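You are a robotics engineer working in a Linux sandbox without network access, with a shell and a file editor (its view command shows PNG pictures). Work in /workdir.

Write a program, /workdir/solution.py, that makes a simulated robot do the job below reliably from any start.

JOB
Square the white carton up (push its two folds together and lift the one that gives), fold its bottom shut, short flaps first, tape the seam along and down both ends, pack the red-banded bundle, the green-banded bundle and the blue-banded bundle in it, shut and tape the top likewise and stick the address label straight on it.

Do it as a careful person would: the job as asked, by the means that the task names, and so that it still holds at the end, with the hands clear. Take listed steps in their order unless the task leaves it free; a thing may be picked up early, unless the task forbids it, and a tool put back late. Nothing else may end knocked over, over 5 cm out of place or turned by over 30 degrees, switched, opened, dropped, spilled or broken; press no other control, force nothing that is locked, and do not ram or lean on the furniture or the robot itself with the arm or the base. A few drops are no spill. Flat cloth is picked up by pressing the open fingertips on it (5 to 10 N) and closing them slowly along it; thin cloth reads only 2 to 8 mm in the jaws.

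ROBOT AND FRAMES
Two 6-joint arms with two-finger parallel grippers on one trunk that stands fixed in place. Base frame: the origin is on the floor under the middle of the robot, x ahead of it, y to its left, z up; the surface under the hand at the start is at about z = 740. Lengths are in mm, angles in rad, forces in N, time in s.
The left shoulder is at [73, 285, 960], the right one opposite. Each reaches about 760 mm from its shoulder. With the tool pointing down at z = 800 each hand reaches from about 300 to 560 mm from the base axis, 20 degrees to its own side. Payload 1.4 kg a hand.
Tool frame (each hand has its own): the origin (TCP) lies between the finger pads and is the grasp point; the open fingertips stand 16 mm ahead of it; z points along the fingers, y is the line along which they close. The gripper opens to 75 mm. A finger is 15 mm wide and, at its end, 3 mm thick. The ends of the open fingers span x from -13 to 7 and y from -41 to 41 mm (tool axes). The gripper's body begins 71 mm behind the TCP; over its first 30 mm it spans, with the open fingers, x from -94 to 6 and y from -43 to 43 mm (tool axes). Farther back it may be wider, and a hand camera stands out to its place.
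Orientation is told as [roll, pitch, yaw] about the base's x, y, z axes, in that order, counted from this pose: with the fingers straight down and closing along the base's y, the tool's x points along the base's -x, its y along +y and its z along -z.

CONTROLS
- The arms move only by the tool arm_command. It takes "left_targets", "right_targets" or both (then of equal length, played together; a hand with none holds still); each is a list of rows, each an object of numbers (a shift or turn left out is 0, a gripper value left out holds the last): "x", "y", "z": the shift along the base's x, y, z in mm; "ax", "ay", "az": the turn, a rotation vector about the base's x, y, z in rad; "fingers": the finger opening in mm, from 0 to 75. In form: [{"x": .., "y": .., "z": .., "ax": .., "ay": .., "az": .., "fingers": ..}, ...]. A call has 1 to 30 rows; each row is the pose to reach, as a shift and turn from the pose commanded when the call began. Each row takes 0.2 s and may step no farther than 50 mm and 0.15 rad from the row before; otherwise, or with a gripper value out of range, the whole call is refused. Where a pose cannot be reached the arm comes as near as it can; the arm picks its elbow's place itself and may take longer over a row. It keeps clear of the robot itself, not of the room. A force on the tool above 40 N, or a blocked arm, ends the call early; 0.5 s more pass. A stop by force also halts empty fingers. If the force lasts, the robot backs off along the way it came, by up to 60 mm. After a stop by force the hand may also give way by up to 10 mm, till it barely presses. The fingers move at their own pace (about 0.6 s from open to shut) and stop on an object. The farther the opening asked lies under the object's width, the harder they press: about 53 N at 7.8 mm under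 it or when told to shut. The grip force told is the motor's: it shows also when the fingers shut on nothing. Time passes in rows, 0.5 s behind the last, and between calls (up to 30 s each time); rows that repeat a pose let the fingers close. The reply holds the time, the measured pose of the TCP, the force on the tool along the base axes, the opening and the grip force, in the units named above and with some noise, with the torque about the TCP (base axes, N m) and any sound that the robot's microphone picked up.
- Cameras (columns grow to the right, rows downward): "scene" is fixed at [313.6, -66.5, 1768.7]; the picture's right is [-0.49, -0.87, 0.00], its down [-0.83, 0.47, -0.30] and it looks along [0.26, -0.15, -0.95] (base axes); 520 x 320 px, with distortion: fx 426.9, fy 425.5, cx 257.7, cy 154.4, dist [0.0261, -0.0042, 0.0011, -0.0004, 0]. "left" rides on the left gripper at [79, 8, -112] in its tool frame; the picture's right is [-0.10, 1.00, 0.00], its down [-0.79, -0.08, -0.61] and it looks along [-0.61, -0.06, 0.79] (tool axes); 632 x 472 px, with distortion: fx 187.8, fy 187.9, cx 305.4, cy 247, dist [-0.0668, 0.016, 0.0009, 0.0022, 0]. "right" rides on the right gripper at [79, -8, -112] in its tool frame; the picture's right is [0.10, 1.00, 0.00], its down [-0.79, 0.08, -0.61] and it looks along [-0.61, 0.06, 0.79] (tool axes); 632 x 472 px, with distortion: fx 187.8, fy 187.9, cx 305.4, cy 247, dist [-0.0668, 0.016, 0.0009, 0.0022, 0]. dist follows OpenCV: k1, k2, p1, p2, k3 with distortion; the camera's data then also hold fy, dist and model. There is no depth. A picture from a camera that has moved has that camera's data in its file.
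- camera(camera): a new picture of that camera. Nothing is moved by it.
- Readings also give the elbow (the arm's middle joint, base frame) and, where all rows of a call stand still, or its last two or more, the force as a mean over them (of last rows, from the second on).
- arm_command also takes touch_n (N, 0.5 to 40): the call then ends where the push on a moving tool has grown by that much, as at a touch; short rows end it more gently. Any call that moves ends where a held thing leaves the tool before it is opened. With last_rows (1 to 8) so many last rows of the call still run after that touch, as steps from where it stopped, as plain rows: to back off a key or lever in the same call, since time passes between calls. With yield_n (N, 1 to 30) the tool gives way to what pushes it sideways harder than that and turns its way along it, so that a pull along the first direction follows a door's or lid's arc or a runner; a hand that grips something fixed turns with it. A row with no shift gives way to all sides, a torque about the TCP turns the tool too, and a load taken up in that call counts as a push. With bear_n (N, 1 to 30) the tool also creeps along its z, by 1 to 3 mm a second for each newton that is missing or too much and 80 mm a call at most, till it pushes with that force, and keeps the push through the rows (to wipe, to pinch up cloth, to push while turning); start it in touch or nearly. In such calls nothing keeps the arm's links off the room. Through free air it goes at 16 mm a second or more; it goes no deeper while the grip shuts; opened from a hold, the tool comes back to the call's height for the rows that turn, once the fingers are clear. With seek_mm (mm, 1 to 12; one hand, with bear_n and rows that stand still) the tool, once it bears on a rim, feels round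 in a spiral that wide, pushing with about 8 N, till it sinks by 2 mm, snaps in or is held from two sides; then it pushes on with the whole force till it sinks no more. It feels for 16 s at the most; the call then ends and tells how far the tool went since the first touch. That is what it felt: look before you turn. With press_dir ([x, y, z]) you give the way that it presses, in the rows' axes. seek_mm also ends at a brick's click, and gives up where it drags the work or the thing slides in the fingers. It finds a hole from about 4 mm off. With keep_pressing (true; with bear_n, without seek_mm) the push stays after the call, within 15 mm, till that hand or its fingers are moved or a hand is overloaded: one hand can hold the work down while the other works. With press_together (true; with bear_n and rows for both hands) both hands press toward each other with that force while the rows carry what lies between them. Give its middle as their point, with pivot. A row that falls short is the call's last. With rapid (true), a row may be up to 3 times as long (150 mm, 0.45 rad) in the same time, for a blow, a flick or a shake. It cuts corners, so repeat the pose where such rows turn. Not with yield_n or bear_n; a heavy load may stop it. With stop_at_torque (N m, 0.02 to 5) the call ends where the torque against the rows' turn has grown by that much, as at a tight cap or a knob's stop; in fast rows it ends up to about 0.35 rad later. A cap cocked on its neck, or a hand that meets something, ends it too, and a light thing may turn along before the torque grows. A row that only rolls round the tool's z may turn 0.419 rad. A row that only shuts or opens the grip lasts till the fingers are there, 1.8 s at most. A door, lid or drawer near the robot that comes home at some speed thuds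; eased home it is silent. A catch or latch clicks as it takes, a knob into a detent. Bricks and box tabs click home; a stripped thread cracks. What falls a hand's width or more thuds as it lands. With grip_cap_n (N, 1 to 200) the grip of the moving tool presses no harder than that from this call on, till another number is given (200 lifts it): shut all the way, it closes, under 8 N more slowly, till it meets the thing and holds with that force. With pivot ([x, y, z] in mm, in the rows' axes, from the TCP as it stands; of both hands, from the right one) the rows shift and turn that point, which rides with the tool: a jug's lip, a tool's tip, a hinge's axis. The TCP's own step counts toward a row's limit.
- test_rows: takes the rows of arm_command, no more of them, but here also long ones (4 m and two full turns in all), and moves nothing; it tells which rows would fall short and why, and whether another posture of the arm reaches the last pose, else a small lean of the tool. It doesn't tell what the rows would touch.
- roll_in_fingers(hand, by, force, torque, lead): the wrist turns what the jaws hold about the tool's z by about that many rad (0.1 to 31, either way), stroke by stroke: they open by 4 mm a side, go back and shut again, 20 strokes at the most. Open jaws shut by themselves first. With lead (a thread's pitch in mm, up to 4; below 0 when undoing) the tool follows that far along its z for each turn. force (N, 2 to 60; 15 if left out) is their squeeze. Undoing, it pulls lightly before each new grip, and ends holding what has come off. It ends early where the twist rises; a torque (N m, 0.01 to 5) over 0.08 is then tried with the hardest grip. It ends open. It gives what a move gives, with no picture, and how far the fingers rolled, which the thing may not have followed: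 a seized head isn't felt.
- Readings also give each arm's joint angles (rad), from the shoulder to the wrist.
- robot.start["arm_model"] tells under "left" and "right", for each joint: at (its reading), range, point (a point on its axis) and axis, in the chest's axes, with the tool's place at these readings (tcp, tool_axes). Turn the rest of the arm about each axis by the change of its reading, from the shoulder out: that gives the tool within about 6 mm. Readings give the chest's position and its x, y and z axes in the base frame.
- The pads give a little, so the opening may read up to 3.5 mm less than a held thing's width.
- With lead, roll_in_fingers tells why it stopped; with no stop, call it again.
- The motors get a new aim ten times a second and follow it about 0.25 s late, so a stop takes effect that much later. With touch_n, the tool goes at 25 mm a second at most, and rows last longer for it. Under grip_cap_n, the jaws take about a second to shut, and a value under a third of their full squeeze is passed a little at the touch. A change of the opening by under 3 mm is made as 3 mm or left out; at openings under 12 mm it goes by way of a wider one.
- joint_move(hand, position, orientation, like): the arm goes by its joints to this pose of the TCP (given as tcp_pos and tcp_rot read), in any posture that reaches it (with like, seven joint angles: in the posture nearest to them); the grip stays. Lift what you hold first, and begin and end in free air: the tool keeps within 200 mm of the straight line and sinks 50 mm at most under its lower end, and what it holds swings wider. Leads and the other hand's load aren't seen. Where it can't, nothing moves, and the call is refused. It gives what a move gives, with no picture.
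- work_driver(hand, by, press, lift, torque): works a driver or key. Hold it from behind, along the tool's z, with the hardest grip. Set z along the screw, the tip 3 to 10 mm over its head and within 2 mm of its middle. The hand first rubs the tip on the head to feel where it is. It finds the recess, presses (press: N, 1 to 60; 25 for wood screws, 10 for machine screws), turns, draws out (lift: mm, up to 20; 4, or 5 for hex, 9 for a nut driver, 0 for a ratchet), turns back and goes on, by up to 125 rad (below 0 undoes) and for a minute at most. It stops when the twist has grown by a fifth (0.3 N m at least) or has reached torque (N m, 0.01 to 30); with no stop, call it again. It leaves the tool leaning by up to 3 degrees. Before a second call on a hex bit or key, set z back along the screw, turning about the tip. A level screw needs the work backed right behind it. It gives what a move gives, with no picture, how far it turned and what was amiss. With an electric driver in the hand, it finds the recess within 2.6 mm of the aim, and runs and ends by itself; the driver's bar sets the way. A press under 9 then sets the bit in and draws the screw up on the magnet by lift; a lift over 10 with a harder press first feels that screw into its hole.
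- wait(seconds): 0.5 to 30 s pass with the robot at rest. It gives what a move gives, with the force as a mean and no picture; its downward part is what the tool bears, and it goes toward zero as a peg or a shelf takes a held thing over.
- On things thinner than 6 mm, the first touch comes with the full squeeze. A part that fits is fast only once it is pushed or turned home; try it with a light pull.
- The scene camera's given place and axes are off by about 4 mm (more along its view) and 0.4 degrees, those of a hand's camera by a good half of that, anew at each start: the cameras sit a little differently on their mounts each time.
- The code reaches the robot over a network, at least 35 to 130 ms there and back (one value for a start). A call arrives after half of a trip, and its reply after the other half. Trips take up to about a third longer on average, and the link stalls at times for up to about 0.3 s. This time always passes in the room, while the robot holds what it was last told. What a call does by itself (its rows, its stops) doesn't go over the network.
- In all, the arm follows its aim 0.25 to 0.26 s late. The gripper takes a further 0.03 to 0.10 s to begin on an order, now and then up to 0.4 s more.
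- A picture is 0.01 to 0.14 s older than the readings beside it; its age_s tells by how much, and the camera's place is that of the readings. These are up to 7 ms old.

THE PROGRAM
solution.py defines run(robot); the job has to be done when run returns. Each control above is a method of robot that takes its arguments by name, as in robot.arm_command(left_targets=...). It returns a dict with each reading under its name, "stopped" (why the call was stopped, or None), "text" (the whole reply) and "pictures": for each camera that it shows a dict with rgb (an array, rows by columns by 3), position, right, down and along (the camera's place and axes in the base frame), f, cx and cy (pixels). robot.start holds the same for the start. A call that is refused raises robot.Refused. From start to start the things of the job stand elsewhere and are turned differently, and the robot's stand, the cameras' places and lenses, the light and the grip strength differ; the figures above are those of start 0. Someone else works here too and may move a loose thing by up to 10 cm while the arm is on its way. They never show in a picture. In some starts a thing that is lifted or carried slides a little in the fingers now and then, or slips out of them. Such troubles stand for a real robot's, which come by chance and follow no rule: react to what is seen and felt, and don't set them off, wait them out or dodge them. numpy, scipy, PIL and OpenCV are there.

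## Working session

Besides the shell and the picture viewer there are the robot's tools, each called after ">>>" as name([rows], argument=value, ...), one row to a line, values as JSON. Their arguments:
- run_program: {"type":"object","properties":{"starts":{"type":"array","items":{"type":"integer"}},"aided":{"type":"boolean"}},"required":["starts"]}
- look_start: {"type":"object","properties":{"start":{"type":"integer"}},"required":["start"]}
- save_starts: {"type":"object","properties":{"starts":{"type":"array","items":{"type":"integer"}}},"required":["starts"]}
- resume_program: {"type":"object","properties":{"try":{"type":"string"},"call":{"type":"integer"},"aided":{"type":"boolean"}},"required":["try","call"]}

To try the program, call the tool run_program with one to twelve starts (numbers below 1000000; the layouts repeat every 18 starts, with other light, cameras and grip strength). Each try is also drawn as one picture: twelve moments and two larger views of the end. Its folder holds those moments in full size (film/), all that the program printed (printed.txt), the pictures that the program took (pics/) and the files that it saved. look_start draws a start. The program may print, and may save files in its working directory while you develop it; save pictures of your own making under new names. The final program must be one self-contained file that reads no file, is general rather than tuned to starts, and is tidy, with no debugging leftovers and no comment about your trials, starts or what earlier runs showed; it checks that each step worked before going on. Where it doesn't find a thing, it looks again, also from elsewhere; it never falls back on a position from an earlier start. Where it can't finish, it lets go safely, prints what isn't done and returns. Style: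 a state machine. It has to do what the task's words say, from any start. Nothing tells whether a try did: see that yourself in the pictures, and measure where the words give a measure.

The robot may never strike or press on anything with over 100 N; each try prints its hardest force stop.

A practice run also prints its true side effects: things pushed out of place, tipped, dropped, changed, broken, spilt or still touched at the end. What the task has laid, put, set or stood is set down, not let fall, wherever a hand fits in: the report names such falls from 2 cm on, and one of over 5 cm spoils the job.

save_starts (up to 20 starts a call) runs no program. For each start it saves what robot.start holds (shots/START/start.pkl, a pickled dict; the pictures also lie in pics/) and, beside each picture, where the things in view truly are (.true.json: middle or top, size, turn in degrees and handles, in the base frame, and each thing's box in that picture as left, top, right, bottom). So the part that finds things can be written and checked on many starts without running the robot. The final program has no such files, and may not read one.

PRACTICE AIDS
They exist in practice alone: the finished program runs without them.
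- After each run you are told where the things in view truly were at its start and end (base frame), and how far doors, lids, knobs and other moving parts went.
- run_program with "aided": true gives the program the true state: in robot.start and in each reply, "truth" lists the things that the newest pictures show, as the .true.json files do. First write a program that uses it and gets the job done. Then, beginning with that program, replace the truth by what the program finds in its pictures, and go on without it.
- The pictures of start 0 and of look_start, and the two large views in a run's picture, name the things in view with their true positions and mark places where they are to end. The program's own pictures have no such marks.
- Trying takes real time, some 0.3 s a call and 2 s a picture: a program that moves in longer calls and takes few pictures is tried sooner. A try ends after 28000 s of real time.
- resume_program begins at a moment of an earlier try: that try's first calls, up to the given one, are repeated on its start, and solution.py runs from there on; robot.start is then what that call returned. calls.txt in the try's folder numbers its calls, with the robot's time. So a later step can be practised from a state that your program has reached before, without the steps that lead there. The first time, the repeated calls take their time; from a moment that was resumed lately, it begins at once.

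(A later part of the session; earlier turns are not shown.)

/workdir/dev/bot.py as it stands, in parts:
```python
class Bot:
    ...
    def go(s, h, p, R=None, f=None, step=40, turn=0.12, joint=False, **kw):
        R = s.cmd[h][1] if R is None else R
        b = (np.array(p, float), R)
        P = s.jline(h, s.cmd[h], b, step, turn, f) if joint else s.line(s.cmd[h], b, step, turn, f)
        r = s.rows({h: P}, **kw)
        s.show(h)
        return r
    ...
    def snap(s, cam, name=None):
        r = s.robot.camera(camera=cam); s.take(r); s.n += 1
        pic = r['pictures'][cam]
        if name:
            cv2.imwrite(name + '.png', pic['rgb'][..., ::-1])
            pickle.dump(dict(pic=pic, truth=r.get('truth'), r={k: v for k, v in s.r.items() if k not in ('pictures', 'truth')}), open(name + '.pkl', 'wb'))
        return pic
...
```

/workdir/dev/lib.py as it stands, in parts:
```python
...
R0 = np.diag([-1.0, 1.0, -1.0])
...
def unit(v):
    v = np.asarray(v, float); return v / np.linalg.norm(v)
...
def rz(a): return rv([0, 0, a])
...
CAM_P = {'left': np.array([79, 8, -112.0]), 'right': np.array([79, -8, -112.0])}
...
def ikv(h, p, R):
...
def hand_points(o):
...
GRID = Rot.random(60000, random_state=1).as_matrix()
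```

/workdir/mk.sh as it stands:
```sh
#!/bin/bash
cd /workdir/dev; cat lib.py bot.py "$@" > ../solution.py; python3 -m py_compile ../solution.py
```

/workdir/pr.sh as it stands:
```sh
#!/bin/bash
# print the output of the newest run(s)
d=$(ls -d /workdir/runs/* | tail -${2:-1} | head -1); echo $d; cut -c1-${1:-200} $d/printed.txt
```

>>> run_program(starts=[1], aided=true)

```text
start 1: the program ran to its end; ended at 22 s after 22 calls; force stops 0; side effects: order carton is still touched; order carton left is still touched; order carton right is still touched; picture: runs/010_start1/film.png
truly, at the start (base frame, mm): red-banded bundle middle [689.0, 39.0, 757.0], turned 144.0 degrees; white carton inside top [359.0, -190.0, 818.0], turned -107.0 degrees; green-banded bundle middle [497.0, -15.0, 757.0], turned 33.0 degrees; blue-banded bundle middle [592.0, -75.0, 757.0], turned -135.0 degrees; address label middle [763.0, -82.0, 815.0], turned -155.0 degrees; white carton left bottom flap middle [331.0, -145.0, 748.0], turned to 0.0 degrees (shut 90.0, open 0.0); white carton front bottom flap middle [317.0, -177.0, 742.0], turned to 0.0 degrees (shut 90.0, open 0.0); white carton left wall middle [412.0, -169.0, 748.0], turned to 2.0 degrees (shut 90.0, open 0.0); white carton back bottom flap middle [274.0, -321.0, 751.0], turned to 0.0 degrees (shut 90.0, open 0.0); white carton back wall middle [359.0, -346.0, 751.0], turned to 178.0 degrees (shut 90.0, open 0.0); white carton left top flap middle [494.0, -193.0, 748.0], turned to 0.0 degrees (shut 90.0, open 0.0); white carton front top flap middle [487.0, -228.0, 742.0], turned to 0.0 degrees (shut 90.0, open 0.0); white carton back top flap middle [444.0, -372.0, 751.0], turned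 to 0.0 degrees (shut 90.0, open 0.0); red tape gun middle [199.0, -571.0, 769.0], turned -15.0 degrees; carton leaflet middle [647.0, -493.0, 873.0], turned -129.0 degrees
truly, at the end (base frame, mm): white carton middle [395.0, -204.0, 756.0], turned -106.0 degrees; red-banded bundle middle [689.0, 39.0, 757.0], turned 144.0 degrees; white carton inside top [355.0, -183.0, 833.0], turned -106.0 degrees; green-banded bundle middle [497.0, -15.0, 757.0], turned 33.0 degrees; blue-banded bundle middle [592.0, -75.0, 757.0], turned -135.0 degrees; address label middle [763.0, -82.0, 815.0], turned -155.0 degrees; white carton left wall middle [404.0, -170.0, 758.0], turned to 2.0 degrees (shut 90.0, open 0.0); white carton right wall middle [345.0, -381.0, 782.0], turned to 2.0 degrees (shut 90.0, open 0.0); white carton left bottom flap middle [323.0, -147.0, 759.0], turned to 0.0 degrees (shut 90.0, open 0.0); white carton right bottom flap middle [263.0, -357.0, 783.0], turned to 0.0 degrees (shut 90.0, open 0.0); white carton back wall middle [354.0, -346.0, 784.0], turned to 178.0 degrees (shut 90.0, open 0.0); white carton left top flap middle [486.0, -193.0, 757.0], turned to 0.0 degrees (shut 90.0, open 0.0); white carton front bottom flap middle [309.0, -180.0, 757.0], turned to 0.1 degrees (shut 90.0, open 0.0); white carton back bottom flap middle [269.0, -322.0, 785.0], turned to 0.0 degrees (shut 90.0, open 0.0); white carton front top flap middle [480.0, -228.0, 755.0], turned to 0.2 degrees (shut 90.0, open 0.0); white carton back top flap middle [440.0, -370.0, 783.0], turned to 0.0 degrees (shut 90.0, open 0.0)
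truly, parts that move: white carton left bottom flap turns from 90 (shut) to 0 (open) degrees: 0 at the start, 0 to 0 on the way, 0 at the end; white carton front bottom flap turns from 90 (shut) to 0 (open) degrees: 0 at the start, 0 to 0.1 on the way, 0.1 at the end; white carton left wall turns from 90 (shut) to 0 (open) degrees: 2 at the start, 2 to 2 on the way, 2 at the end; white carton back bottom flap turns from 90 (shut) to 0 (open) degrees: 0 at the start, 0 to 0 on the way, 0 at the end; white carton back wall turns from 90 (shut) to 0 (open) degrees: 178 at the start, 178 to 178 on the way, 178 at the end; white carton left top flap turns from 90 (shut) to 0 (open) degrees: 0 at the start, 0 to 0 on the way, 0 at the end; white carton front top flap turns from 90 (shut) to 0 (open) degrees: 0 at the start, 0 to 0.2 on the way, 0.2 at the end; white carton back top flap turns from 90 (shut) to 0 (open) degrees: 0 at the start, 0 to 0 on the way, 0 at the end
44, 750] Lb=0 Lt=0
[11] t=13.9 left p=[ 423.8 -101.3  770.2] off=[ -9.01 -17.95  11.44] roff=[-3.93  0.3  -2.33] F=[-2.4 14.9  1.3] want=[ 4.58 15.33  0.  ] o=0.0
[12] t=14.9 right p=[ 325.2 -457.3  759.8] off=[0.83 6.84 2.76] roff=[ 1.79  0.18 -0.29] F=[ -2.6 -15.3  -1.5] want=[ -4.58 -15.33  -0.  ] o=0.0
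    TRUTH BW=178@[330, -457, 749] Bb=0 Bt=0 Fb=0 Ft=-0 I:[357, -195, 820] yaw -106.0 tilt None LW=2@[389, -245, 750] Lb=0 Lt=0
[13] t=15.9 left p=[ 420.4 -104.2  771.5] off=[-12.41 -20.85  12.74] roff=[-4.46  1.02 -2.82] F=[ 2.5 17.   0.6] want=[ 6.29 21.08  0.  ] o=0.0
[14] t=16.9 right p=[ 324.8 -456.8  758.8] off=[0.43 7.34 1.76] roff=[ 1.9  -0.03 -0.06] F=[ -6.7 -17.9  -0.7] want=[ -6.29 -21.08  -0.  ] o=0.0
    TRUTH BW=178@[329, -458, 748] Bb=0 Bt=0 Fb=0 Ft=-0 I:[355, -196, 819] yaw -105.0 tilt None LW=2@[388, -246, 750] Lb=0 Lt=0
[15] t=17.7 right p=[ 324.5 -456.2  759.9] off=[ 0.13  7.94 -2.14] roff=[ 1.87 -0.14 -0.06] F=[ -2.9 -22.   -2.6] want=[ -6.29 -21.08  -0.  ] o=0.0
    TRUTH BW=178@[329, -457, 749] Bb=0 Bt=0 Fb=0 Ft=-0 I:[355, -195, 819] yaw -105.0 tilt None LW=2@[387, -245, 750] Lb=0 Lt=0
[16] t=18.5 right p=[ 325.  -456.3  765.3] off=[ 0.63  7.84 -1.74] roff=[ 1.64 -0.31 -0.11] F=[ -5.4 -18.6  -1.7] want=[ -6.29 -21.08  -0.  ] o=0.0
    TRUTH BW=178@[329, -457, 754] Bb=0 Bt=0 Fb=0 Ft=-0 I:[355, -194, 821] yaw -105.0 tilt None LW=2@[387, -245, 752] Lb=0 Lt=0
[17] t=19.3 right p=[ 324.4 -456.1  771.2] off=[ 0.03  8.04 -0.84] roff=[ 1.82 -0.12  0.  ] F=[ -5.5 -18.   -0.9] want=[ -6.29 -21.08  -0.  ] o=0.0
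    TRUTH BW=178@[329, -456, 760] Bb=0 Bt=0 Fb=0 Ft=-0 I:[355, -192, 823] yaw -105.0 tilt None LW=2@[387, -244, 754] Lb=0 Lt=0
[18] t=20.1 right p=[ 324.  -455.3  780.1] off=[-0.37  8.84  1.06] roff=[ 2.01  0.12 -0.  ] F=[ -2.7 -19.7  -2.7] want=[ -6.29 -21.08  -0.  ] o=0.0
    TRUTH BW=178@[328, -455, 769] Bb=0 Bt=0 Fb=0 Ft=-0 I:[355, -190, 825] yaw -105.0 tilt None LW=2@[386, -244, 758] Lb=0 Lt=0
[19] t=20.9 right p=[ 323.4 -454.   789.3] off=[-0.97 10.14  0.26] roff=[ 2.18  0.3  -0.01] F=[ -5.  -18.1  -0.6] want=[ -6.29 -21.08  -0.  ] o=0.0
    TRUTH BW=178@[328, -454, 778] Bb=0 Bt=0 Fb=0 Ft=-0 I:[356, -188, 828] yaw -106.0 tilt None LW=2@[386, -243, 761] Lb=0 Lt=0
[20] t=21.8 right p=[ 320.7 -451.4  806.9] off=[-3.67 12.74  2.86] roff=[ 2.74  0.97 -0.03] F=[ -6.  -19.1   0.9] want=[ -6.29 -21.08  -0.  ] o=0.0
    TRUTH BW=178@[324, -451, 796] Bb=0 Bt=0 Fb=0 Ft=0 I:[355, -183, 833] yaw -106.0 tilt None LW=2@[384, -241, 769] Lb=0 Lt=0
```

```bash
cd /workdir && ./pr.sh 150 | head -24
```

```text
/workdir/runs/010_start1
[1] t=2.3 left p=[432.3 -79.9 827.4] err=[-1.94 -1.34  4.64] rerr=[-0.08 -0.06 -0.12] F=[ 4.2 -3.7 -1.4] M=[0.07, 0.03, 0.03] o=0.0 g=44.5
[2] t=3.3 left p=[436.  -81.8 776.3] err=[ 1.76 -3.24  3.54] rerr=[-0.15 -0.22 -0.02] F=[-0.3 -1.2  2.2] M=[0.08, 0.06, 0.05] o=0.0 g=44.9
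[3] t=4.1 left p=[435.  -81.8 762.8] err=[ 0.76 -3.24  8.04] rerr=[-0.55 -0.29 -0.13] F=[-2.5  1.7  2.5] M=[0.05, 0.05, -0.01] o=0.0 g=44.5
[4] t=6.5 right p=[ 319.1 -483.7  844.7] err=[ 0.45 -0.39  0.66] rerr=[-0.35  0.04 -0.11] F=[-3.1  3.3  0.9] M=[-0.03, 0.02, -0.04] o=0.0 g=39.0
[5] t=7.5 right p=[ 318.3 -484.7  775.7] err=[-0.35 -1.39  1.66] rerr=[-0.47  0.02 -0.16] F=[ 0.  -1.1  1.2] M=[0.01, 0.03, 0.02] o=0.0 g=38.5
[6] t=8.3 right p=[ 318.7 -485.6  756.9] err=[ 0.05 -2.29  2.86] rerr=[-0.49 -0.03 -0.16] F=[-2.4  0.6  2.9] M=[-0.04, -0.06, -0.03] o=0.0 g=38.7
[7] t=9.3 right p=[ 321.3 -454.5  759.1] off=[-3.07  9.64  2.06] roff=[ 2.4   0.84 -0.08] F=[ 1.  -2.2 -0.7] want=[-0.57 -1.92 -0.  ] o=0.0
[8] t=10.2 left p=[429.5 -89.4 765.7] off=[-3.31 -6.05  6.94] roff=[-1.65  0.35 -0.84] F=[ 2.4 -1.4 -1.3] want=[0.57 1.92 0.  ] o=0.0
    TRUTH BW=178@[327, -450, 749] Bb=0 Bt=0 Fb=0 Ft=0 I:[361, -188, 818] yaw -107.0 tilt None LW=2@[392, -239, 749] Lb=0 Lt=0
[9] t=11.3 left p=[427.4 -96.4 769.3] off=[ -5.41 -13.05  10.54] roff=[-2.98  0.35 -1.61] F=[ 6.4  2.1 -1.2] want=[2.29 7.67 0.  ] o=0.0
[10] t=12.5 right p=[ 323.8 -457.5  758.4] off=[-0.57  6.64  1.36] roff=[ 1.51  0.26 -0.06] F=[-3.9 -3.2  0.3] want=[-2.29 -7.67 -0.  ] o=0.0
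    TRUTH BW=178@[329, -455, 748] Bb=0 Bt=0 Fb=0 Ft=0 I:[359, -193, 820] yaw -106.0 tilt None LW=2@[391, -244, 750] Lb=0 Lt=0
[11] t=13.9 left p=[ 423.8 -101.3  770.2] off=[ -9.01 -17.95  11.44] roff=[-3.93  0.3  -2.33] F=[-2.4 14.9  1.3] want=[ 4.58 15.33  0.  ] o=0.0
[12] t=14.9 right p=[ 325.2 -457.3  759.8] off=[0.83 6.84 2.76] roff=[ 1.79  0.18 -0.29] F=[ -2.6 -15.3  -1.5] want=[ -4.58 -15.33  -0.  ] o=0.0
    TRUTH BW=178@[330, -457, 749] Bb=0 Bt=0 Fb=0 Ft=-0 I:[357, -195, 820] yaw -106.0 tilt None LW=2@[389, -245, 750] Lb=0 Lt=0
[13] t=15.9 left p=[ 420.4 -104.2  771.5] off=[-12.41 -20.85  12.74] roff=[-4.46  1.02 -2.82] F=[ 2.5 17.   0.6] want=[ 6.29 21.08  0.  ] o=0.0
[14] t=16.9 right p=[ 324.8 -456.8  758.8] off=[0.43 7.34 1.76] roff=[ 1.9  -0.03 -0.06] F=[ -6.7 -17.9  -0.7] want=[ -6.29 -21.08  -0.  ] o=0.0
    TRUTH BW=178@[329, -458, 748] Bb=0 Bt=0 Fb=0 Ft=-0 I:[355, -196, 819] yaw -105.0 tilt None LW=2@[388, -246, 750] Lb=0 Lt=0
[15] t=17.7 right p=[ 324.5 -456.2  759.9] off=[ 0.13  7.94 -2.14] roff=[ 1.87 -0.14 -0.06] F=[ -2.9 -22.   -2.6] want=[ -6.29 -21.08  -0.  ] o=0.0
    TRUTH BW=178@[329, -457, 749] Bb=0 Bt=0 Fb=0 Ft=-0 I:[355, -195, 819] yaw -105.0 tilt None LW=2@[387, -245, 750] Lb=0 Lt=0
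[16] t=18.5 right p=[ 325.  -456.3  765.3] off=[ 0.63  7.84 -1.74] roff=[ 1.64 -0.31 -0.11] F=[ -5.4 -18.6  -1.7] want=[ -6.29 -21.08  -0.  ] o=0.0
    TRUTH BW=178@[329, -457, 754] Bb=0 Bt=0 Fb=0 Ft=-0 I:[355, -194, 821] yaw -105.0 tilt None LW=2@[387, -245, 752] Lb=0 Lt=0
[17] t=19.3 right p=[ 324.4 -456.1  771.2] off=[ 0.03  8.04 -0.84] roff=[ 1.82 -0.12  0.  ] F=[ -5.5 -18.   -0.9] want=[ -6.29 -21.08  -0.  ] o=0.0
```

```bash
cd /workdir && cat >> dev/bot.py <<'E'
SHELF = (np.array([10, 0, 875.0]), np.eye(3), np.array([130, 385, 30.0]))
def cam_dirs(h, p, R, target):
    d = (target - p)[..., None, :] @ R
    return d[..., 0, :] - CAM_P[h]
E
cat > dev/e6.py <<'E'
def run(robot):
    b = Bot(robot)
    lw=b.truth['white carton left wall']; bw=b.truth['white carton back wall']
    u=unit((np.array(lw['pivot'])-bw['pivot'])*[1,1,0]); w=np.cross(u,Z)
    C=np.array(bw['pivot'])*[1,1,0]+Z*745+u*185
    rng=np.random.default_rng(1)
    b.snap('scene','scene'); b.snap('left','left99'); b.snap('right','right99')
    park={'left':([230,300,1000],R0),'right':([200,-560,1030],rz(-1.0)@R0)}
    HP=hand_points(75)
    for h,o in (('right','left'),('left','right')):
        b.go(o,*park[o],joint=True)
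        G=GRID[GRID[:,2,2]<-0.2]
        for k in range(20):
            while True:
                p=C+rng.uniform([-150,-150,90],[150,300 if h=='left' else 150,300],(len(G),3))
                m,q=ikv(h,p,G)
                d=cam_dirs(h,p,G,C); d/=np.linalg.norm(d,axis=1)[:,None]
                ok=(m>0.1)&(d@unit([-0.1,0,1])>0.93)&(np.abs(q-b.q(h)).max(1)<1.5)
                i=np.nonzero(ok)[0]; P=p[i,None]+HP@G[i].transpose(0,2,1)
                ok2=(P[...,2].min(1)>830)&(P[...,0].min(1)>200)&((P@[.707,-.707,0]).max(1)<(C@[.707,-.707,0])+200)&(P[...,1].max(1)<250)
                if ok2.any(): j=rng.choice(i[ok2]); break
            try: b.go(h,p[j],G[j],joint=True,step=48,turn=0.145)
            except Exception as e: print(e); continue
            b.snap(h,f'{h}{k:02d}')
        b.go(h,*park[h],joint=True)
E
./mk.sh e6.py
```

```text
(no output)
```

>>> run_program(starts=[7,1,11,25], aided=true)

```text
start 7: the program crashed; ended at 46 s after 44 calls; force stops 0; side effects: none; picture: runs/011_start7/film.png
truly, at the start (base frame, mm): red-banded bundle middle [593.0, 129.0, 757.0], turned -144.0 degrees; white carton inside top [389.0, -101.0, 818.0], turned -139.0 degrees; green-banded bundle middle [503.0, 47.0, 757.0], turned -130.0 degrees; blue-banded bundle middle [661.0, -11.0, 757.0], turned 154.0 degrees; address label middle [709.0, -129.0, 815.0], turned -126.0 degrees; white carton back bottom flap middle [247.0, -167.0, 751.0], turned to 0.0 degrees (shut 90.0, open 0.0); white carton back wall middle [306.0, -234.0, 751.0], turned to 178.0 degrees (shut 90.0, open 0.0); white carton right bottom flap middle [224.0, -193.0, 744.0], turned to -0.0 degrees (shut 90.0, open 0.0); white carton front bottom flap middle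 [360.0, -68.0, 742.0], turned to 0.0 degrees (shut 90.0, open 0.0); white carton left bottom flap middle [389.0, -48.0, 748.0], turned to 0.0 degrees (shut 90.0, open 0.0); white carton left wall middle [445.0, -111.0, 748.0], turned to 2.0 degrees (shut 90.0, open 0.0); white carton back top flap middle [365.0, -300.0, 751.0], turned to 0.0 degrees (shut 90.0, open 0.0); white carton front top flap middle [477.0, -201.0, 742.0], turned to 0.0 degrees (shut 90.0, open 0.0); white carton left top flap middle [501.0, -175.0, 748.0], turned to 0.0 degrees (shut 90.0, open 0.0); red tape gun middle [227.0, -513.0, 769.0], turned -44.0 degrees
truly, at the end (base frame, mm): red-banded bundle middle [593.0, 129.0, 757.0], turned -144.0 degrees; white carton inside top [389.0, -101.0, 818.0], turned -139.0 degrees; green-banded bundle middle [503.0, 47.0, 757.0], turned -130.0 degrees; blue-banded bundle middle [661.0, -11.0, 757.0], turned 154.0 degrees; address label middle [709.0, -129.0, 815.0], turned -126.0 degrees; white carton left bottom flap middle [389.0, -48.0, 748.0], turned to 0.0 degrees (shut 90.0, open 0.0); white carton front bottom flap middle [360.0, -68.0, 742.0], turned to 0.0 degrees (shut 90.0, open 0.0); white carton left wall middle [445.0, -111.0, 748.0], turned to 2.0 degrees (shut 90.0, open 0.0); white carton back bottom flap middle [247.0, -167.0, 751.0], turned to 0.0 degrees (shut 90.0, open 0.0); white carton back wall middle [306.0, -234.0, 751.0], turned to 178.0 degrees (shut 90.0, open 0.0); white carton left top flap middle [501.0, -175.0, 748.0], turned to 0.0 degrees (shut 90.0, open 0.0); white carton front top flap middle [477.0, -201.0, 742.0], turned to 0.0 degrees (shut 90.0, open 0.0); white carton right bottom flap middle [224.0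, -193.0, 744.0], turned to -0.0 degrees (shut 90.0, open 0.0); white carton back top flap middle [365.0, -300.0, 751.0], turned to 0.0 degrees (shut 90.0, open 0.0); label feeder middle [730.0, -144.0, 777.0], turned -126.0 degrees; carton leaflet middle [609.0, -459.0, 873.0], turned -142.0 degrees
truly, parts that move: white carton back bottom flap turns from 90 (shut) to 0 (open) degrees: 0 at the start, 0 to 0 on the way, 0 at the end; white carton back wall turns from 90 (shut) to 0 (open) degrees: 178 at the start, 178 to 178 on the way, 178 at the end; white carton right bottom flap turns from 90 (shut) to 0 (open) degrees: -0 at the start, -0 to -0 on the way, -0 at the end; white carton front bottom flap turns from 90 (shut) to 0 (open) degrees: 0 at the start, 0 to 0 on the way, 0 at the end; white carton left bottom flap turns from 90 (shut) to 0 (open) degrees: 0 at the start, 0 to 0 on the way, 0 at the end; white carton left wall turns from 90 (shut) to 0 (open) degrees: 2 at the start, 2 to 2 on the way, 2 at the end; white carton back top flap turns from 90 (shut) to 0 (open) degrees: 0 at the start, 0 to 0 on the way, 0 at the end; white carton front top flap turns from 90 (shut) to 0 (open) degrees: 0 at the start, 0 to 0 on the way, 0 at the end
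  0.86] rerr=[0.08 0.09 0.21] F=[-1.2 -1.1  0. ] M=[0.04, -0.01, 0.04] o=75.0 g=0.1
[23] t=22.4 right p=[ 391.4 -156.5  871.2] err=[ 1.3   0.78 -0.34] rerr=[-0.04 -0.35 -0.07] F=[ 3.9  0.5 -0.1] M=[-0.08, 0.08, -0.05] o=75.0 g=0.1
[25] t=25.6 right p=[ 368.4 -264.6 1006.6] err=[0.23 0.9  0.81] rerr=[ 0.11 -0.11  0.32] F=[-4.   1.3 -2.4] M=[0.02, -0.06, 0.05] o=75.0 g=0.1
[27] t=27.9 right p=[ 432.3 -171.3  970.5] err=[-0.33  0.84  2.12] rerr=[ 0.02  0.13 -0.29] F=[-5.7 -2.5 -2.3] M=[0.06, -0.01, 0.0] o=75.0 g=0.1
[29] t=29.5 right p=[ 456.2 -113.1  882. ] err=[-1.64  0.3   0.7 ] rerr=[ 0.27 -0.19 -0.04] F=[-7.6 -3.5 -1. ] M=[0.06, 0.0, -0.07] o=75.0 g=0.0
[31] t=31.3 right p=[ 427.4 -214.3  945. ] err=[-0.5   1.07 -0.98] rerr=[-0.31  0.15  0.11] F=[5.5 2.9 0.3] M=[-0.04, -0.05, -0.08] o=75.0 g=0.1
[33] t=34.2 right p=[ 378.8 -170.4  882.5] err=[-0.15  1.    0.56] rerr=[-0.34 -0.25  0.39] F=[-4.9 -1.2 -1. ] M=[-0.05, -0.06, 0.05] o=75.0 g=0.0
[35] t=36.0 right p=[ 358.3 -232.6  891.1] err=[ 2.04  2.92 -0.84] rerr=[-0.12  0.18  0.25] F=[3.9 0.1 0.2] M=[-0.01, 0.09, -0.03] o=75.0 g=0.0
[37] t=37.6 right p=[ 387.  -220.4 1022.7] err=[-1.37  2.13  1.91] rerr=[ 0.06 -0.14  0.33] F=[-2.8 -1.9 -2.6] M=[0.05, -0.03, 0.07] o=75.0 g=0.0
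[39] t=41.5 right p=[340.5 -72.6 938.4] err=[2.25 1.48 2.3 ] rerr=[ 0.75 -0.25 -0.39] F=[-0.9 -0.7  0. ] M=[0.04, 0.02, -0.02] o=75.0 g=0.1
[41] t=44.3 right p=[ 359.2 -268.   910.7] err=[ 0.88 -0.03  0.15] rerr=[-0.16  0.45 -0.22] F=[ 2.5 -1.1  1.2] M=[-0.07, 0.04, 0.02] o=75.0 g=0.0
[43] t=46.2 right p=[371.8 -87.1 874.7] err=[ 1.04 -0.84  3.16] rerr=[ 0.19 -0.22 -0.06] F=[-0.9 -0.9  1.1] M=[0.02, 0.0, 0.07] o=75.0 g=0.0
Traceback (most recent call last):
  File "solution.py", line 273, in run
    b.go(h,*park[h],joint=True)
    ~~~~^^^^^^^^^^^^^^^^^^^^^^^
  File "solution.py", line 180, in go
    P = s.jline(h, s.cmd[h], b, step, turn, f) if joint else s.line(s.cmd[h], b, step, turn, f)
        ~~~~~~~^^^^^^^^^^^^^^^^^^^^^^^^^^^^^^^
  File "solution.py", line 170, in jline
    if m < 0: raise RuntimeError(f'unreachable {h} {b[0]} {m} {qb}')
              ^^^^^^^^^^^^^^^^^^^^^^^^^^^^^^^^^^^^^^^^^^^^^^^^^^^^^^
RuntimeError: unreachable right [ 200. -560. 1030.] -0.021385915519900767 [-1.07  0.28  1.3   1.56  1.57 -0.07]

start 1: the program crashed; ended at 47 s after 44 calls; force stops 0; side effects: none; picture: runs/011_start1/film.png
truly, at the start (base frame, mm): red-banded bundle middle [689.0, 39.0, 757.0], turned 144.0 degrees; white carton inside top [359.0, -190.0, 818.0], turned -107.0 degrees; green-banded bundle middle [497.0, -15.0, 757.0], turned 33.0 degrees; blue-banded bundle middle [592.0, -75.0, 757.0], turned -135.0 degrees; address label middle [763.0, -82.0, 815.0], turned -155.0 degrees; white carton left bottom flap middle [331.0, -145.0, 748.0], turned to 0.0 degrees (shut 90.0, open 0.0); white carton front bottom flap middle [317.0, -177.0, 742.0], turned to 0.0 degrees (shut 90.0, open 0.0); white carton left wall middle [412.0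, -169.0, 748.0], turned to 2.0 degrees (shut 90.0, open 0.0); white carton back bottom flap middle [274.0, -321.0, 751.0], turned to 0.0 degrees (shut 90.0, open 0.0); white carton back wall middle [359.0, -346.0, 751.0], turned to 178.0 degrees (shut 90.0, open 0.0); white carton left top flap middle [494.0, -193.0, 748.0], turned to 0.0 degrees (shut 90.0, open 0.0); white carton front top flap middle [487.0, -228.0, 742.0], turned to 0.0 degrees (shut 90.0, open 0.0); white carton back top flap middle [444.0, -372.0, 751.0], turned to 0.0 degrees (shut 90.0, open 0.0); red tape gun middle [199.0, -571.0, 769.0], turned -15.0 degrees; carton leaflet middle [647.0, -493.0, 873.0], turned -129.0 degrees
truly, at the end (base frame, mm): red-banded bundle middle [689.0, 39.0, 757.0], turned 144.0 degrees; white carton inside top [359.0, -190.0, 818.0], turned -107.0 degrees; green-banded bundle middle [497.0, -15.0, 757.0], turned 33.0 degrees; blue-banded bundle middle [592.0, -75.0, 757.0], turned -135.0 degrees; address label middle [763.0, -82.0, 815.0], turned -155.0 degrees; white carton left wall middle [412.0, -169.0, 748.0], turned to 2.0 degrees (shut 90.0, open 0.0); white carton front top flap middle [487.0, -228.0, 742.0], turned to 0.0 degrees (shut 90.0, open 0.0); white carton left top flap middle [494.0, -193.0, 748.0], turned to 0.0 degrees (shut 90.0, open 0.0); white carton front bottom flap middle [317.0, -177.0, 742.0], turned to 0.0 degrees (shut 90.0, open 0.0); white carton back wall middle [359.0, -346.0, 751.0], turned to 178.0 degrees (shut 90.0, open 0.0); white carton left bottom flap middle [331.0, -145.0, 748.0], turned to 0.0 degrees (shut 90.0, open 0.0); white carton back top flap middle [444.0, -372.0, 751.0], turned to 0.0 degrees (shut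 90.0, open 0.0); white carton back bottom flap middle [274.0, -321.0, 751.0], turned to 0.0 degrees (shut 90.0, open 0.0); carton leaflet middle [647.0, -493.0, 873.0], turned -129.0 degrees; label feeder middle [774.0, -106.0, 777.0], turned -155.0 degrees; red tape gun middle [199.0, -571.0, 769.0], turned -15.0 degrees
truly, parts that move: white carton left bottom flap turns from 90 (shut) to 0 (open) degrees: 0 at the start, 0 to 0 on the way, 0 at the end; white carton front bottom flap turns from 90 (shut) to 0 (open) degrees: 0 at the start, 0 to 0 on the way, 0 at the end; white carton left wall turns from 90 (shut) to 0 (open) degrees: 2 at the start, 2 to 2 on the way, 2 at the end; white carton back bottom flap turns from 90 (shut) to 0 (open) degrees: 0 at the start, 0 to 0 on the way, 0 at the end; white carton back wall turns from 90 (shut) to 0 (open) degrees: 178 at the start, 178 to 178 on the way, 178 at the end; white carton left top flap turns from 90 (shut) to 0 (open) degrees: 0 at the start, 0 to 0 on the way, 0 at the end; white carton front top flap turns from 90 (shut) to 0 (open) degrees: 0 at the start, 0 to 0 on the way, 0 at the end; white carton back top flap turns from 90 (shut) to 0 (open) degrees: 0 at the start, 0 to 0 on the way, 0 at the end
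1.64] rerr=[-0.39  0.07  0.45] F=[4.1 0.6 1.5] M=[-0.04, 0.12, -0.02] o=74.9 g=0.0
[23] t=23.9 right p=[ 431.4 -322.5  869.3] err=[-4.7   2.85 -1.01] rerr=[-0.26 -0.2   0.09] F=[-3.9  1.5 -0.1] M=[-0.05, -0.06, -0.02] o=74.9 g=0.1
[25] t=25.8 right p=[ 338.1 -296.7  926.7] err=[ 1.61 -0.7  -0.08] rerr=[ 0.26 -0.19  0.18] F=[-1.4 -2.2 -2.1] M=[0.05, -0.04, 0.08] o=74.9 g=0.0
[27] t=27.8 right p=[ 459.7 -325.8  939.4] err=[-2.16  0.13  0.65] rerr=[-0.13 -0.24 -0.15] F=[-3.6  1.1 -1.2] M=[-0.01, -0.07, -0.09] o=74.9 g=0.1
[29] t=31.1 right p=[ 369.6 -181.7  887.8] err=[0.53 1.73 1.49] rerr=[ 0.62 -0.12 -0.11] F=[0.3 0.7 3.1] M=[0.02, 0.08, -0.04] o=74.9 g=0.0
[31] t=34.5 right p=[ 322.2 -372.7  919.2] err=[-0.96  0.12 -2.76] rerr=[-0.35 -0.11 -0.2 ] F=[-2.8  1.2 -1.2] M=[-0.08, -0.02, -0.03] o=74.9 g=0.1
[33] t=36.4 right p=[ 342.2 -155.5  924.4] err=[ 1.3  -0.76  2.84] rerr=[ 0.16 -0.33  0.15] F=[-4.2 -2.9 -0.9] M=[0.07, -0.01, 0.06] o=74.9 g=0.1
[35] t=37.6 right p=[ 320.3 -230.   943.3] err=[ 2.83 -1.81 -0.25] rerr=[0.04 0.26 0.5 ] F=[2.9 1.2 0.2] M=[0.04, 0.07, 0.01] o=74.9 g=0.0
[37] t=40.9 right p=[ 333.7 -356.4  976.2] err=[ 0.1   0.63 -0.52] rerr=[-0.45  0.37  0.37] F=[1.9 0.3 1.8] M=[-0.01, 0.06, 0.0] o=74.9 g=0.0
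[39] t=42.7 right p=[ 381.4 -358.7 1004. ] err=[0.48 0.74 1.05] rerr=[-0.31 -0.03  0.15] F=[-2.4  2.3 -0.2] M=[0.0, 0.09, -0.01] o=74.9 g=0.2
[41] t=44.2 right p=[ 334.3 -292.3  944.4] err=[-0.78 -0.49 -1.62] rerr=[-0.01 -0.24 -0.01] F=[-3.5  1.2 -1.5] M=[-0.06, -0.05, -0.02] o=74.9 g=0.0
[43] t=46.6 right p=[ 409.2 -235.1  868.2] err=[-0.23  1.96  2.04] rerr=[ 0.19  0.06 -0.1 ] F=[0.7 0.1 0.2] M=[0.03, 0.02, -0.02] o=74.9 g=0.0
Traceback (most recent call last):
  File "solution.py", line 273, in run
    b.go(h,*park[h],joint=True)
    ~~~~^^^^^^^^^^^^^^^^^^^^^^^
  File "solution.py", line 180, in go
    P = s.jline(h, s.cmd[h], b, step, turn, f) if joint else s.line(s.cmd[h], b, step, turn, f)
        ~~~~~~~^^^^^^^^^^^^^^^^^^^^^^^^^^^^^^^
  File "solution.py", line 170, in jline
    if m < 0: raise RuntimeError(f'unreachable {h} {b[0]} {m} {qb}')
              ^^^^^^^^^^^^^^^^^^^^^^^^^^^^^^^^^^^^^^^^^^^^^^^^^^^^^^
RuntimeError: unreachable right [ 200. -560. 1030.] -0.021385915519900767 [-1.07  0.28  1.3   1.56  1.57 -0.07]

start 11: the program crashed; ended at 46 s after 44 calls; force stops 0; side effects: none; picture: runs/011_start11/film.png
truly, at the start (base frame, mm): red-banded bundle middle [682.0, 93.0, 757.0], turned -57.0 degrees; white carton inside top [340.0, -78.0, 818.0], turned -137.0 degrees; green-banded bundle middle [469.0, 85.0, 757.0], turned 31.0 degrees; blue-banded bundle middle [573.0, 157.0, 757.0], turned -122.0 degrees; address label middle [725.0, -115.0, 815.0], turned -141.0 degrees; white carton back wall middle [261.0, -213.0, 751.0], turned to 178.0 degrees (shut 90.0, open 0.0); white carton back bottom flap middle [200.0, -148.0, 751.0], turned to 0.0 degrees (shut 90.0, open 0.0); white carton left wall middle [396.0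, -87.0, 748.0], turned to 2.0 degrees (shut 90.0, open 0.0); white carton front bottom flap middle [310.0, -46.0, 742.0], turned to 0.0 degrees (shut 90.0, open 0.0); white carton back top flap middle [322.0, -278.0, 751.0], turned to 0.0 degrees (shut 90.0, open 0.0); white carton left bottom flap middle [338.0, -25.0, 748.0], turned to 0.0 degrees (shut 90.0, open 0.0); white carton front top flap middle [431.0, -176.0, 742.0], turned to 0.0 degrees (shut 90.0, open 0.0); white carton left top flap middle [454.0, -149.0, 748.0], turned to 0.0 degrees (shut 90.0, open 0.0)
truly, at the end (base frame, mm): red-banded bundle middle [682.0, 93.0, 757.0], turned -57.0 degrees; white carton inside top [340.0, -78.0, 818.0], turned -137.0 degrees; green-banded bundle middle [469.0, 85.0, 757.0], turned 31.0 degrees; blue-banded bundle middle [573.0, 157.0, 757.0], turned -122.0 degrees; address label middle [725.0, -115.0, 815.0], turned -141.0 degrees; white carton front top flap middle [431.0, -176.0, 742.0], turned to 0.0 degrees (shut 90.0, open 0.0); white carton back top flap middle [322.0, -278.0, 751.0], turned to 0.0 degrees (shut 90.0, open 0.0); white carton left top flap middle [454.0, -149.0, 748.0], turned to 0.0 degrees (shut 90.0, open 0.0); white carton back wall middle [261.0, -213.0, 751.0], turned to 178.0 degrees (shut 90.0, open 0.0); white carton left wall middle [396.0, -87.0, 748.0], turned to 2.0 degrees (shut 90.0, open 0.0); white carton front bottom flap middle [310.0, -46.0, 742.0], turned to 0.0 degrees (shut 90.0, open 0.0); white carton back bottom flap middle [200.0, -148.0, 751.0], turned to 0.0 degrees (shut 90.0, open 0.0); white carton left bottom flap middle [338.0, -25.0, 748.0], turned to 0.0 degrees (shut 90.0, open 0.0); carton leaflet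 middle [620.0, -466.0, 873.0], turned -139.0 degrees; label feeder middle [741.0, -135.0, 777.0], turned -141.0 degrees; red tape gun middle [180.0, -524.0, 769.0], turned -54.0 degrees
truly, parts that move: white carton back wall turns from 90 (shut) to 0 (open) degrees: 178 at the start, 178 to 178 on the way, 178 at the end; white carton back bottom flap turns from 90 (shut) to 0 (open) degrees: 0 at the start, 0 to 0 on the way, 0 at the end; white carton left wall turns from 90 (shut) to 0 (open) degrees: 2 at the start, 2 to 2 on the way, 2 at the end; white carton front bottom flap turns from 90 (shut) to 0 (open) degrees: 0 at the start, 0 to 0 on the way, 0 at the end; white carton back top flap turns from 90 (shut) to 0 (open) degrees: 0 at the start, 0 to 0 on the way, 0 at the end; white carton left bottom flap turns from 90 (shut) to 0 (open) degrees: 0 at the start, 0 to 0 on the way, 0 at the end; white carton front top flap turns from 90 (shut) to 0 (open) degrees: 0 at the start, 0 to 0 on the way, 0 at the end; white carton left top flap turns from 90 (shut) to 0 (open) degrees: 0 at the start, 0 to 0 on the way, 0 at the end
rr=[-0.33 -1.93 -0.17] rerr=[ 0.1  -0.02 -0.17] F=[-3.9 -1.8 -0.9] M=[0.01, 0.0, 0.0] o=75.0 g=0.1
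[23] t=23.2 right p=[ 356.8 -249.   918.8] err=[0.8  1.19 0.04] rerr=[-0.04  0.34  0.45] F=[1.4 0.2 0.6] M=[0.05, 0.05, 0.02] o=75.0 g=0.1
[25] t=25.5 right p=[ 354.5 -137.7  868.9] err=[-1.78  0.17  1.15] rerr=[ 0.46  0.15 -0.21] F=[-1.6 -4.7  0.4] M=[0.02, 0.06, -0.01] o=75.0 g=0.1
[27] t=28.5 right p=[ 346.1 -189.1  909.8] err=[ 0.47 -1.44  0.3 ] rerr=[-0.47  0.23  0.02] F=[1.9 1.6 2.6] M=[-0.05, 0.0, -0.03] o=75.0 g=0.0
[29] t=31.3 right p=[411.6 -90.  882.1] err=[0.35 0.46 0.8 ] rerr=[ 0.64 -0.19 -0.41] F=[4.  2.2 0. ] M=[-0.01, 0.06, -0.03] o=75.0 g=0.0
[31] t=32.8 right p=[ 330.7 -201.1  894. ] err=[ 1.78 -0.39 -0.91] rerr=[-0.27  0.22 -0.47] F=[4.2 1.5 1.2] M=[-0.05, 0.06, -0.06] o=75.0 g=0.0
[33] t=35.0 right p=[ 332.4 -149.4  881.5] err=[ 0.03 -0.94 -0.44] rerr=[-0.07 -0.21  0.32] F=[-5.1 -2.  -0.5] M=[-0.02, -0.04, 0.1] o=75.0 g=0.0
[35] t=36.7 right p=[ 430.6 -182.5  887.8] err=[-0.36  1.36  1.38] rerr=[ 0.2  -0.33 -0.2 ] F=[-3.7 -1.3 -1. ] M=[-0.02, 0.0, -0.03] o=75.0 g=0.1
[37] t=38.5 right p=[ 391.3 -196.3  952.5] err=[-0.26  0.45 -2.09] rerr=[-0.02  0.43 -0.23] F=[0.6 0.  0.7] M=[0.0, 0.01, 0.0] o=75.0 g=0.1
[39] t=39.9 right p=[344.  -67.5 884.6] err=[-0.96  1.2  -0.93] rerr=[ 0.41 -0.04 -0.02] F=[1.2 1.5 0.2] M=[0.03, 0.07, -0.02] o=75.0 g=0.0
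[41] t=44.0 right p=[ 337.3 -206.9  913.4] err=[ 0.41 -0.16 -1.13] rerr=[-0.3   0.12  0.47] F=[ 4.2  0.6 -0.4] M=[-0.1, 0.02, 0.05] o=75.0 g=0.1
[43] t=46.4 right p=[ 372.  -199.1  896.1] err=[-0.68 -0.17  1.18] rerr=[ 0.09  0.06 -0.41] F=[-1.2 -1.1 -1.4] M=[0.07, -0.04, -0.06] o=75.0 g=0.1
Traceback (most recent call last):
  File "solution.py", line 273, in run
    b.go(h,*park[h],joint=True)
    ~~~~^^^^^^^^^^^^^^^^^^^^^^^
  File "solution.py", line 180, in go
    P = s.jline(h, s.cmd[h], b, step, turn, f) if joint else s.line(s.cmd[h], b, step, turn, f)
        ~~~~~~~^^^^^^^^^^^^^^^^^^^^^^^^^^^^^^^
  File "solution.py", line 170, in jline
    if m < 0: raise RuntimeError(f'unreachable {h} {b[0]} {m} {qb}')
              ^^^^^^^^^^^^^^^^^^^^^^^^^^^^^^^^^^^^^^^^^^^^^^^^^^^^^^
RuntimeError: unreachable right [ 200. -560. 1030.] -0.021385915519900767 [-1.07  0.28  1.3   1.56  1.57 -0.07]

start 25: the program crashed; ended at 49 s after 44 calls; force stops 0; side effects: none; picture: runs/011_start25/film.png
truly, at the start (base frame, mm): white carton middle [419.0, -135.0, 742.0], turned -139.0 degrees; red-banded bundle middle [593.0, 129.0, 757.0], turned -144.0 degrees; white carton inside top [389.0, -101.0, 818.0], turned -139.0 degrees; green-banded bundle middle [503.0, 47.0, 757.0], turned -130.0 degrees; blue-banded bundle middle [661.0, -11.0, 757.0], turned 154.0 degrees; address label middle [709.0, -129.0, 815.0], turned -126.0 degrees; white carton back bottom flap middle [247.0, -167.0, 751.0], turned to 0.0 degrees (shut 90.0, open 0.0); white carton back wall middle [306.0, -234.0, 751.0], turned to 178.0 degrees (shut 90.0, open 0.0); white carton front bottom flap middle [360.0, -68.0, 742.0], turned to 0.0 degrees (shut 90.0, open 0.0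); white carton back top flap middle [365.0, -300.0, 751.0], turned to 0.0 degrees (shut 90.0, open 0.0); white carton left bottom flap middle [389.0, -48.0, 748.0], turned to 0.0 degrees (shut 90.0, open 0.0); white carton left wall middle [445.0, -111.0, 748.0], turned to 2.0 degrees (shut 90.0, open 0.0); white carton front top flap middle [477.0, -201.0, 742.0], turned to 0.0 degrees (shut 90.0, open 0.0); white carton left top flap middle [501.0, -175.0, 748.0], turned to 0.0 degrees (shut 90.0, open 0.0); red tape gun middle [227.0, -513.0, 769.0], turned -44.0 degrees
truly, at the end (base frame, mm): white carton middle [419.0, -135.0, 742.0], turned -139.0 degrees; red-banded bundle middle [593.0, 129.0, 757.0], turned -144.0 degrees; white carton inside top [389.0, -101.0, 818.0], turned -139.0 degrees; green-banded bundle middle [503.0, 47.0, 757.0], turned -130.0 degrees; blue-banded bundle middle [661.0, -11.0, 757.0], turned 154.0 degrees; address label middle [709.0, -129.0, 815.0], turned -126.0 degrees; white carton front bottom flap middle [360.0, -68.0, 742.0], turned to 0.0 degrees (shut 90.0, open 0.0); white carton left bottom flap middle [389.0, -48.0, 748.0], turned to 0.0 degrees (shut 90.0, open 0.0); white carton left wall middle [445.0, -111.0, 748.0], turned to 2.0 degrees (shut 90.0, open 0.0); white carton back bottom flap middle [247.0, -167.0, 751.0], turned to 0.0 degrees (shut 90.0, open 0.0); white carton back wall middle [306.0, -234.0, 751.0], turned to 178.0 degrees (shut 90.0, open 0.0); white carton left top flap middle [501.0, -175.0, 748.0], turned to 0.0 degrees (shut 90.0, open 0.0); white carton front top flap middle [477.0, -201.0, 742.0], turned to 0.0 degrees (shut 90.0, open 0.0); white carton back top flap middle [365.0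, -300.0, 751.0], turned to 0.0 degrees (shut 90.0, open 0.0); label feeder middle [730.0, -144.0, 777.0], turned -126.0 degrees; carton leaflet middle [609.0, -459.0, 873.0], turned -142.0 degrees
truly, parts that move: white carton back bottom flap turns from 90 (shut) to 0 (open) degrees: 0 at the start, 0 to 0 on the way, 0 at the end; white carton back wall turns from 90 (shut) to 0 (open) degrees: 178 at the start, 178 to 178 on the way, 178 at the end; white carton front bottom flap turns from 90 (shut) to 0 (open) degrees: 0 at the start, 0 to 0 on the way, 0 at the end; white carton back top flap turns from 90 (shut) to 0 (open) degrees: 0 at the start, 0 to 0 on the way, 0 at the end; white carton left bottom flap turns from 90 (shut) to 0 (open) degrees: 0 at the start, 0 to 0 on the way, 0 at the end; white carton left wall turns from 90 (shut) to 0 (open) degrees: 2 at the start, 2 to 2 on the way, 2 at the end; white carton front top flap turns from 90 (shut) to 0 (open) degrees: 0 at the start, 0 to 0 on the way, 0 at the end; white carton left top flap turns from 90 (shut) to 0 (open) degrees: 0 at the start, 0 to 0 on the way, 0 at the end
rerr=[0.01 0.28 0.26] F=[-2.6 -2.5 -1.6] M=[0.09, 0.01, 0.03] o=75.2 g=0.1
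[23] t=23.9 right p=[ 390.6 -157.3  873.6] err=[ 0.5  -0.02  2.06] rerr=[-0.15 -0.31  0.01] F=[-3.1  0.   1.4] M=[-0.07, -0.04, 0.0] o=75.2 g=0.0
[25] t=27.4 right p=[ 368.5 -264.2 1005.2] err=[ 0.33  1.3  -0.59] rerr=[ 0.12 -0.31  0.4 ] F=[-3.7  1.3 -2.6] M=[-0.03, -0.05, 0.03] o=75.2 g=0.0
[27] t=29.9 right p=[ 430.4 -171.8  968.4] err=[-2.23  0.34  0.02] rerr=[ 0.14  0.19 -0.39] F=[-3.5 -2.1 -2.3] M=[0.0, -0.04, -0.04] o=75.2 g=0.2
[29] t=31.6 right p=[ 457.5 -113.9  882.5] err=[-0.34 -0.5   1.2 ] rerr=[ 0.13  0.06 -0.28] F=[-1.8 -0.6  0.4] M=[0.04, -0.03, -0.05] o=75.2 g=0.2
[31] t=33.6 right p=[ 428.1 -215.3  943.9] err=[ 0.2   0.07 -2.08] rerr=[-0.31  0.15  0.05] F=[-2.8 -0.7 -1.5] M=[-0.01, -0.07, -0.05] o=75.2 g=0.0
[33] t=36.6 right p=[ 378.8 -171.5  884.1] err=[-0.15 -0.1   2.16] rerr=[-0.1  -0.38  0.34] F=[ 0.5 -0.1  0.2] M=[-0.01, -0.02, 0.06] o=75.2 g=0.1
[35] t=38.5 right p=[ 356.8 -234.4  892.6] err=[0.54 1.12 0.66] rerr=[-0.19  0.2   0.12] F=[2.8 0.3 1.4] M=[0.02, 0.05, -0.02] o=75.2 g=0.0
[37] t=40.3 right p=[ 387.  -225.  1021.5] err=[-1.37 -2.47  0.71] rerr=[ 0.33 -0.05  0.01] F=[-3.7 -2.2 -3.1] M=[0.06, -0.03, 0.07] o=75.2 g=0.1
[39] t=44.3 right p=[338.7 -74.8 938.1] err=[ 0.45 -0.72  2.  ] rerr=[ 0.44  0.09 -0.16] F=[0.5 0.9 0.8] M=[-0.01, -0.01, 0.02] o=75.2 g=0.1
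[41] t=47.2 right p=[ 358.8 -269.7  910.5] err=[ 0.48 -1.73 -0.05] rerr=[-0.13  0.09 -0.1 ] F=[ 3.  -0.4  1.2] M=[-0.05, 0.08, -0.06] o=75.2 g=0.1
[43] t=49.2 right p=[370.  -86.3 872.4] err=[-0.76 -0.04  0.86] rerr=[ 0.48 -0.15  0.21] F=[-4.1 -2.3 -0.6] M=[0.08, -0.02, 0.01] o=75.2 g=0.1
Traceback (most recent call last):
  File "solution.py", line 273, in run
    b.go(h,*park[h],joint=True)
    ~~~~^^^^^^^^^^^^^^^^^^^^^^^
  File "solution.py", line 180, in go
    P = s.jline(h, s.cmd[h], b, step, turn, f) if joint else s.line(s.cmd[h], b, step, turn, f)
        ~~~~~~~^^^^^^^^^^^^^^^^^^^^^^^^^^^^^^^
  File "solution.py", line 170, in jline
    if m < 0: raise RuntimeError(f'unreachable {h} {b[0]} {m} {qb}')
              ^^^^^^^^^^^^^^^^^^^^^^^^^^^^^^^^^^^^^^^^^^^^^^^^^^^^^^
RuntimeError: unreachable right [ 200. -560. 1030.] -0.021385915519900767 [-1.07  0.28  1.3   1.56  1.57 -0.07]
```

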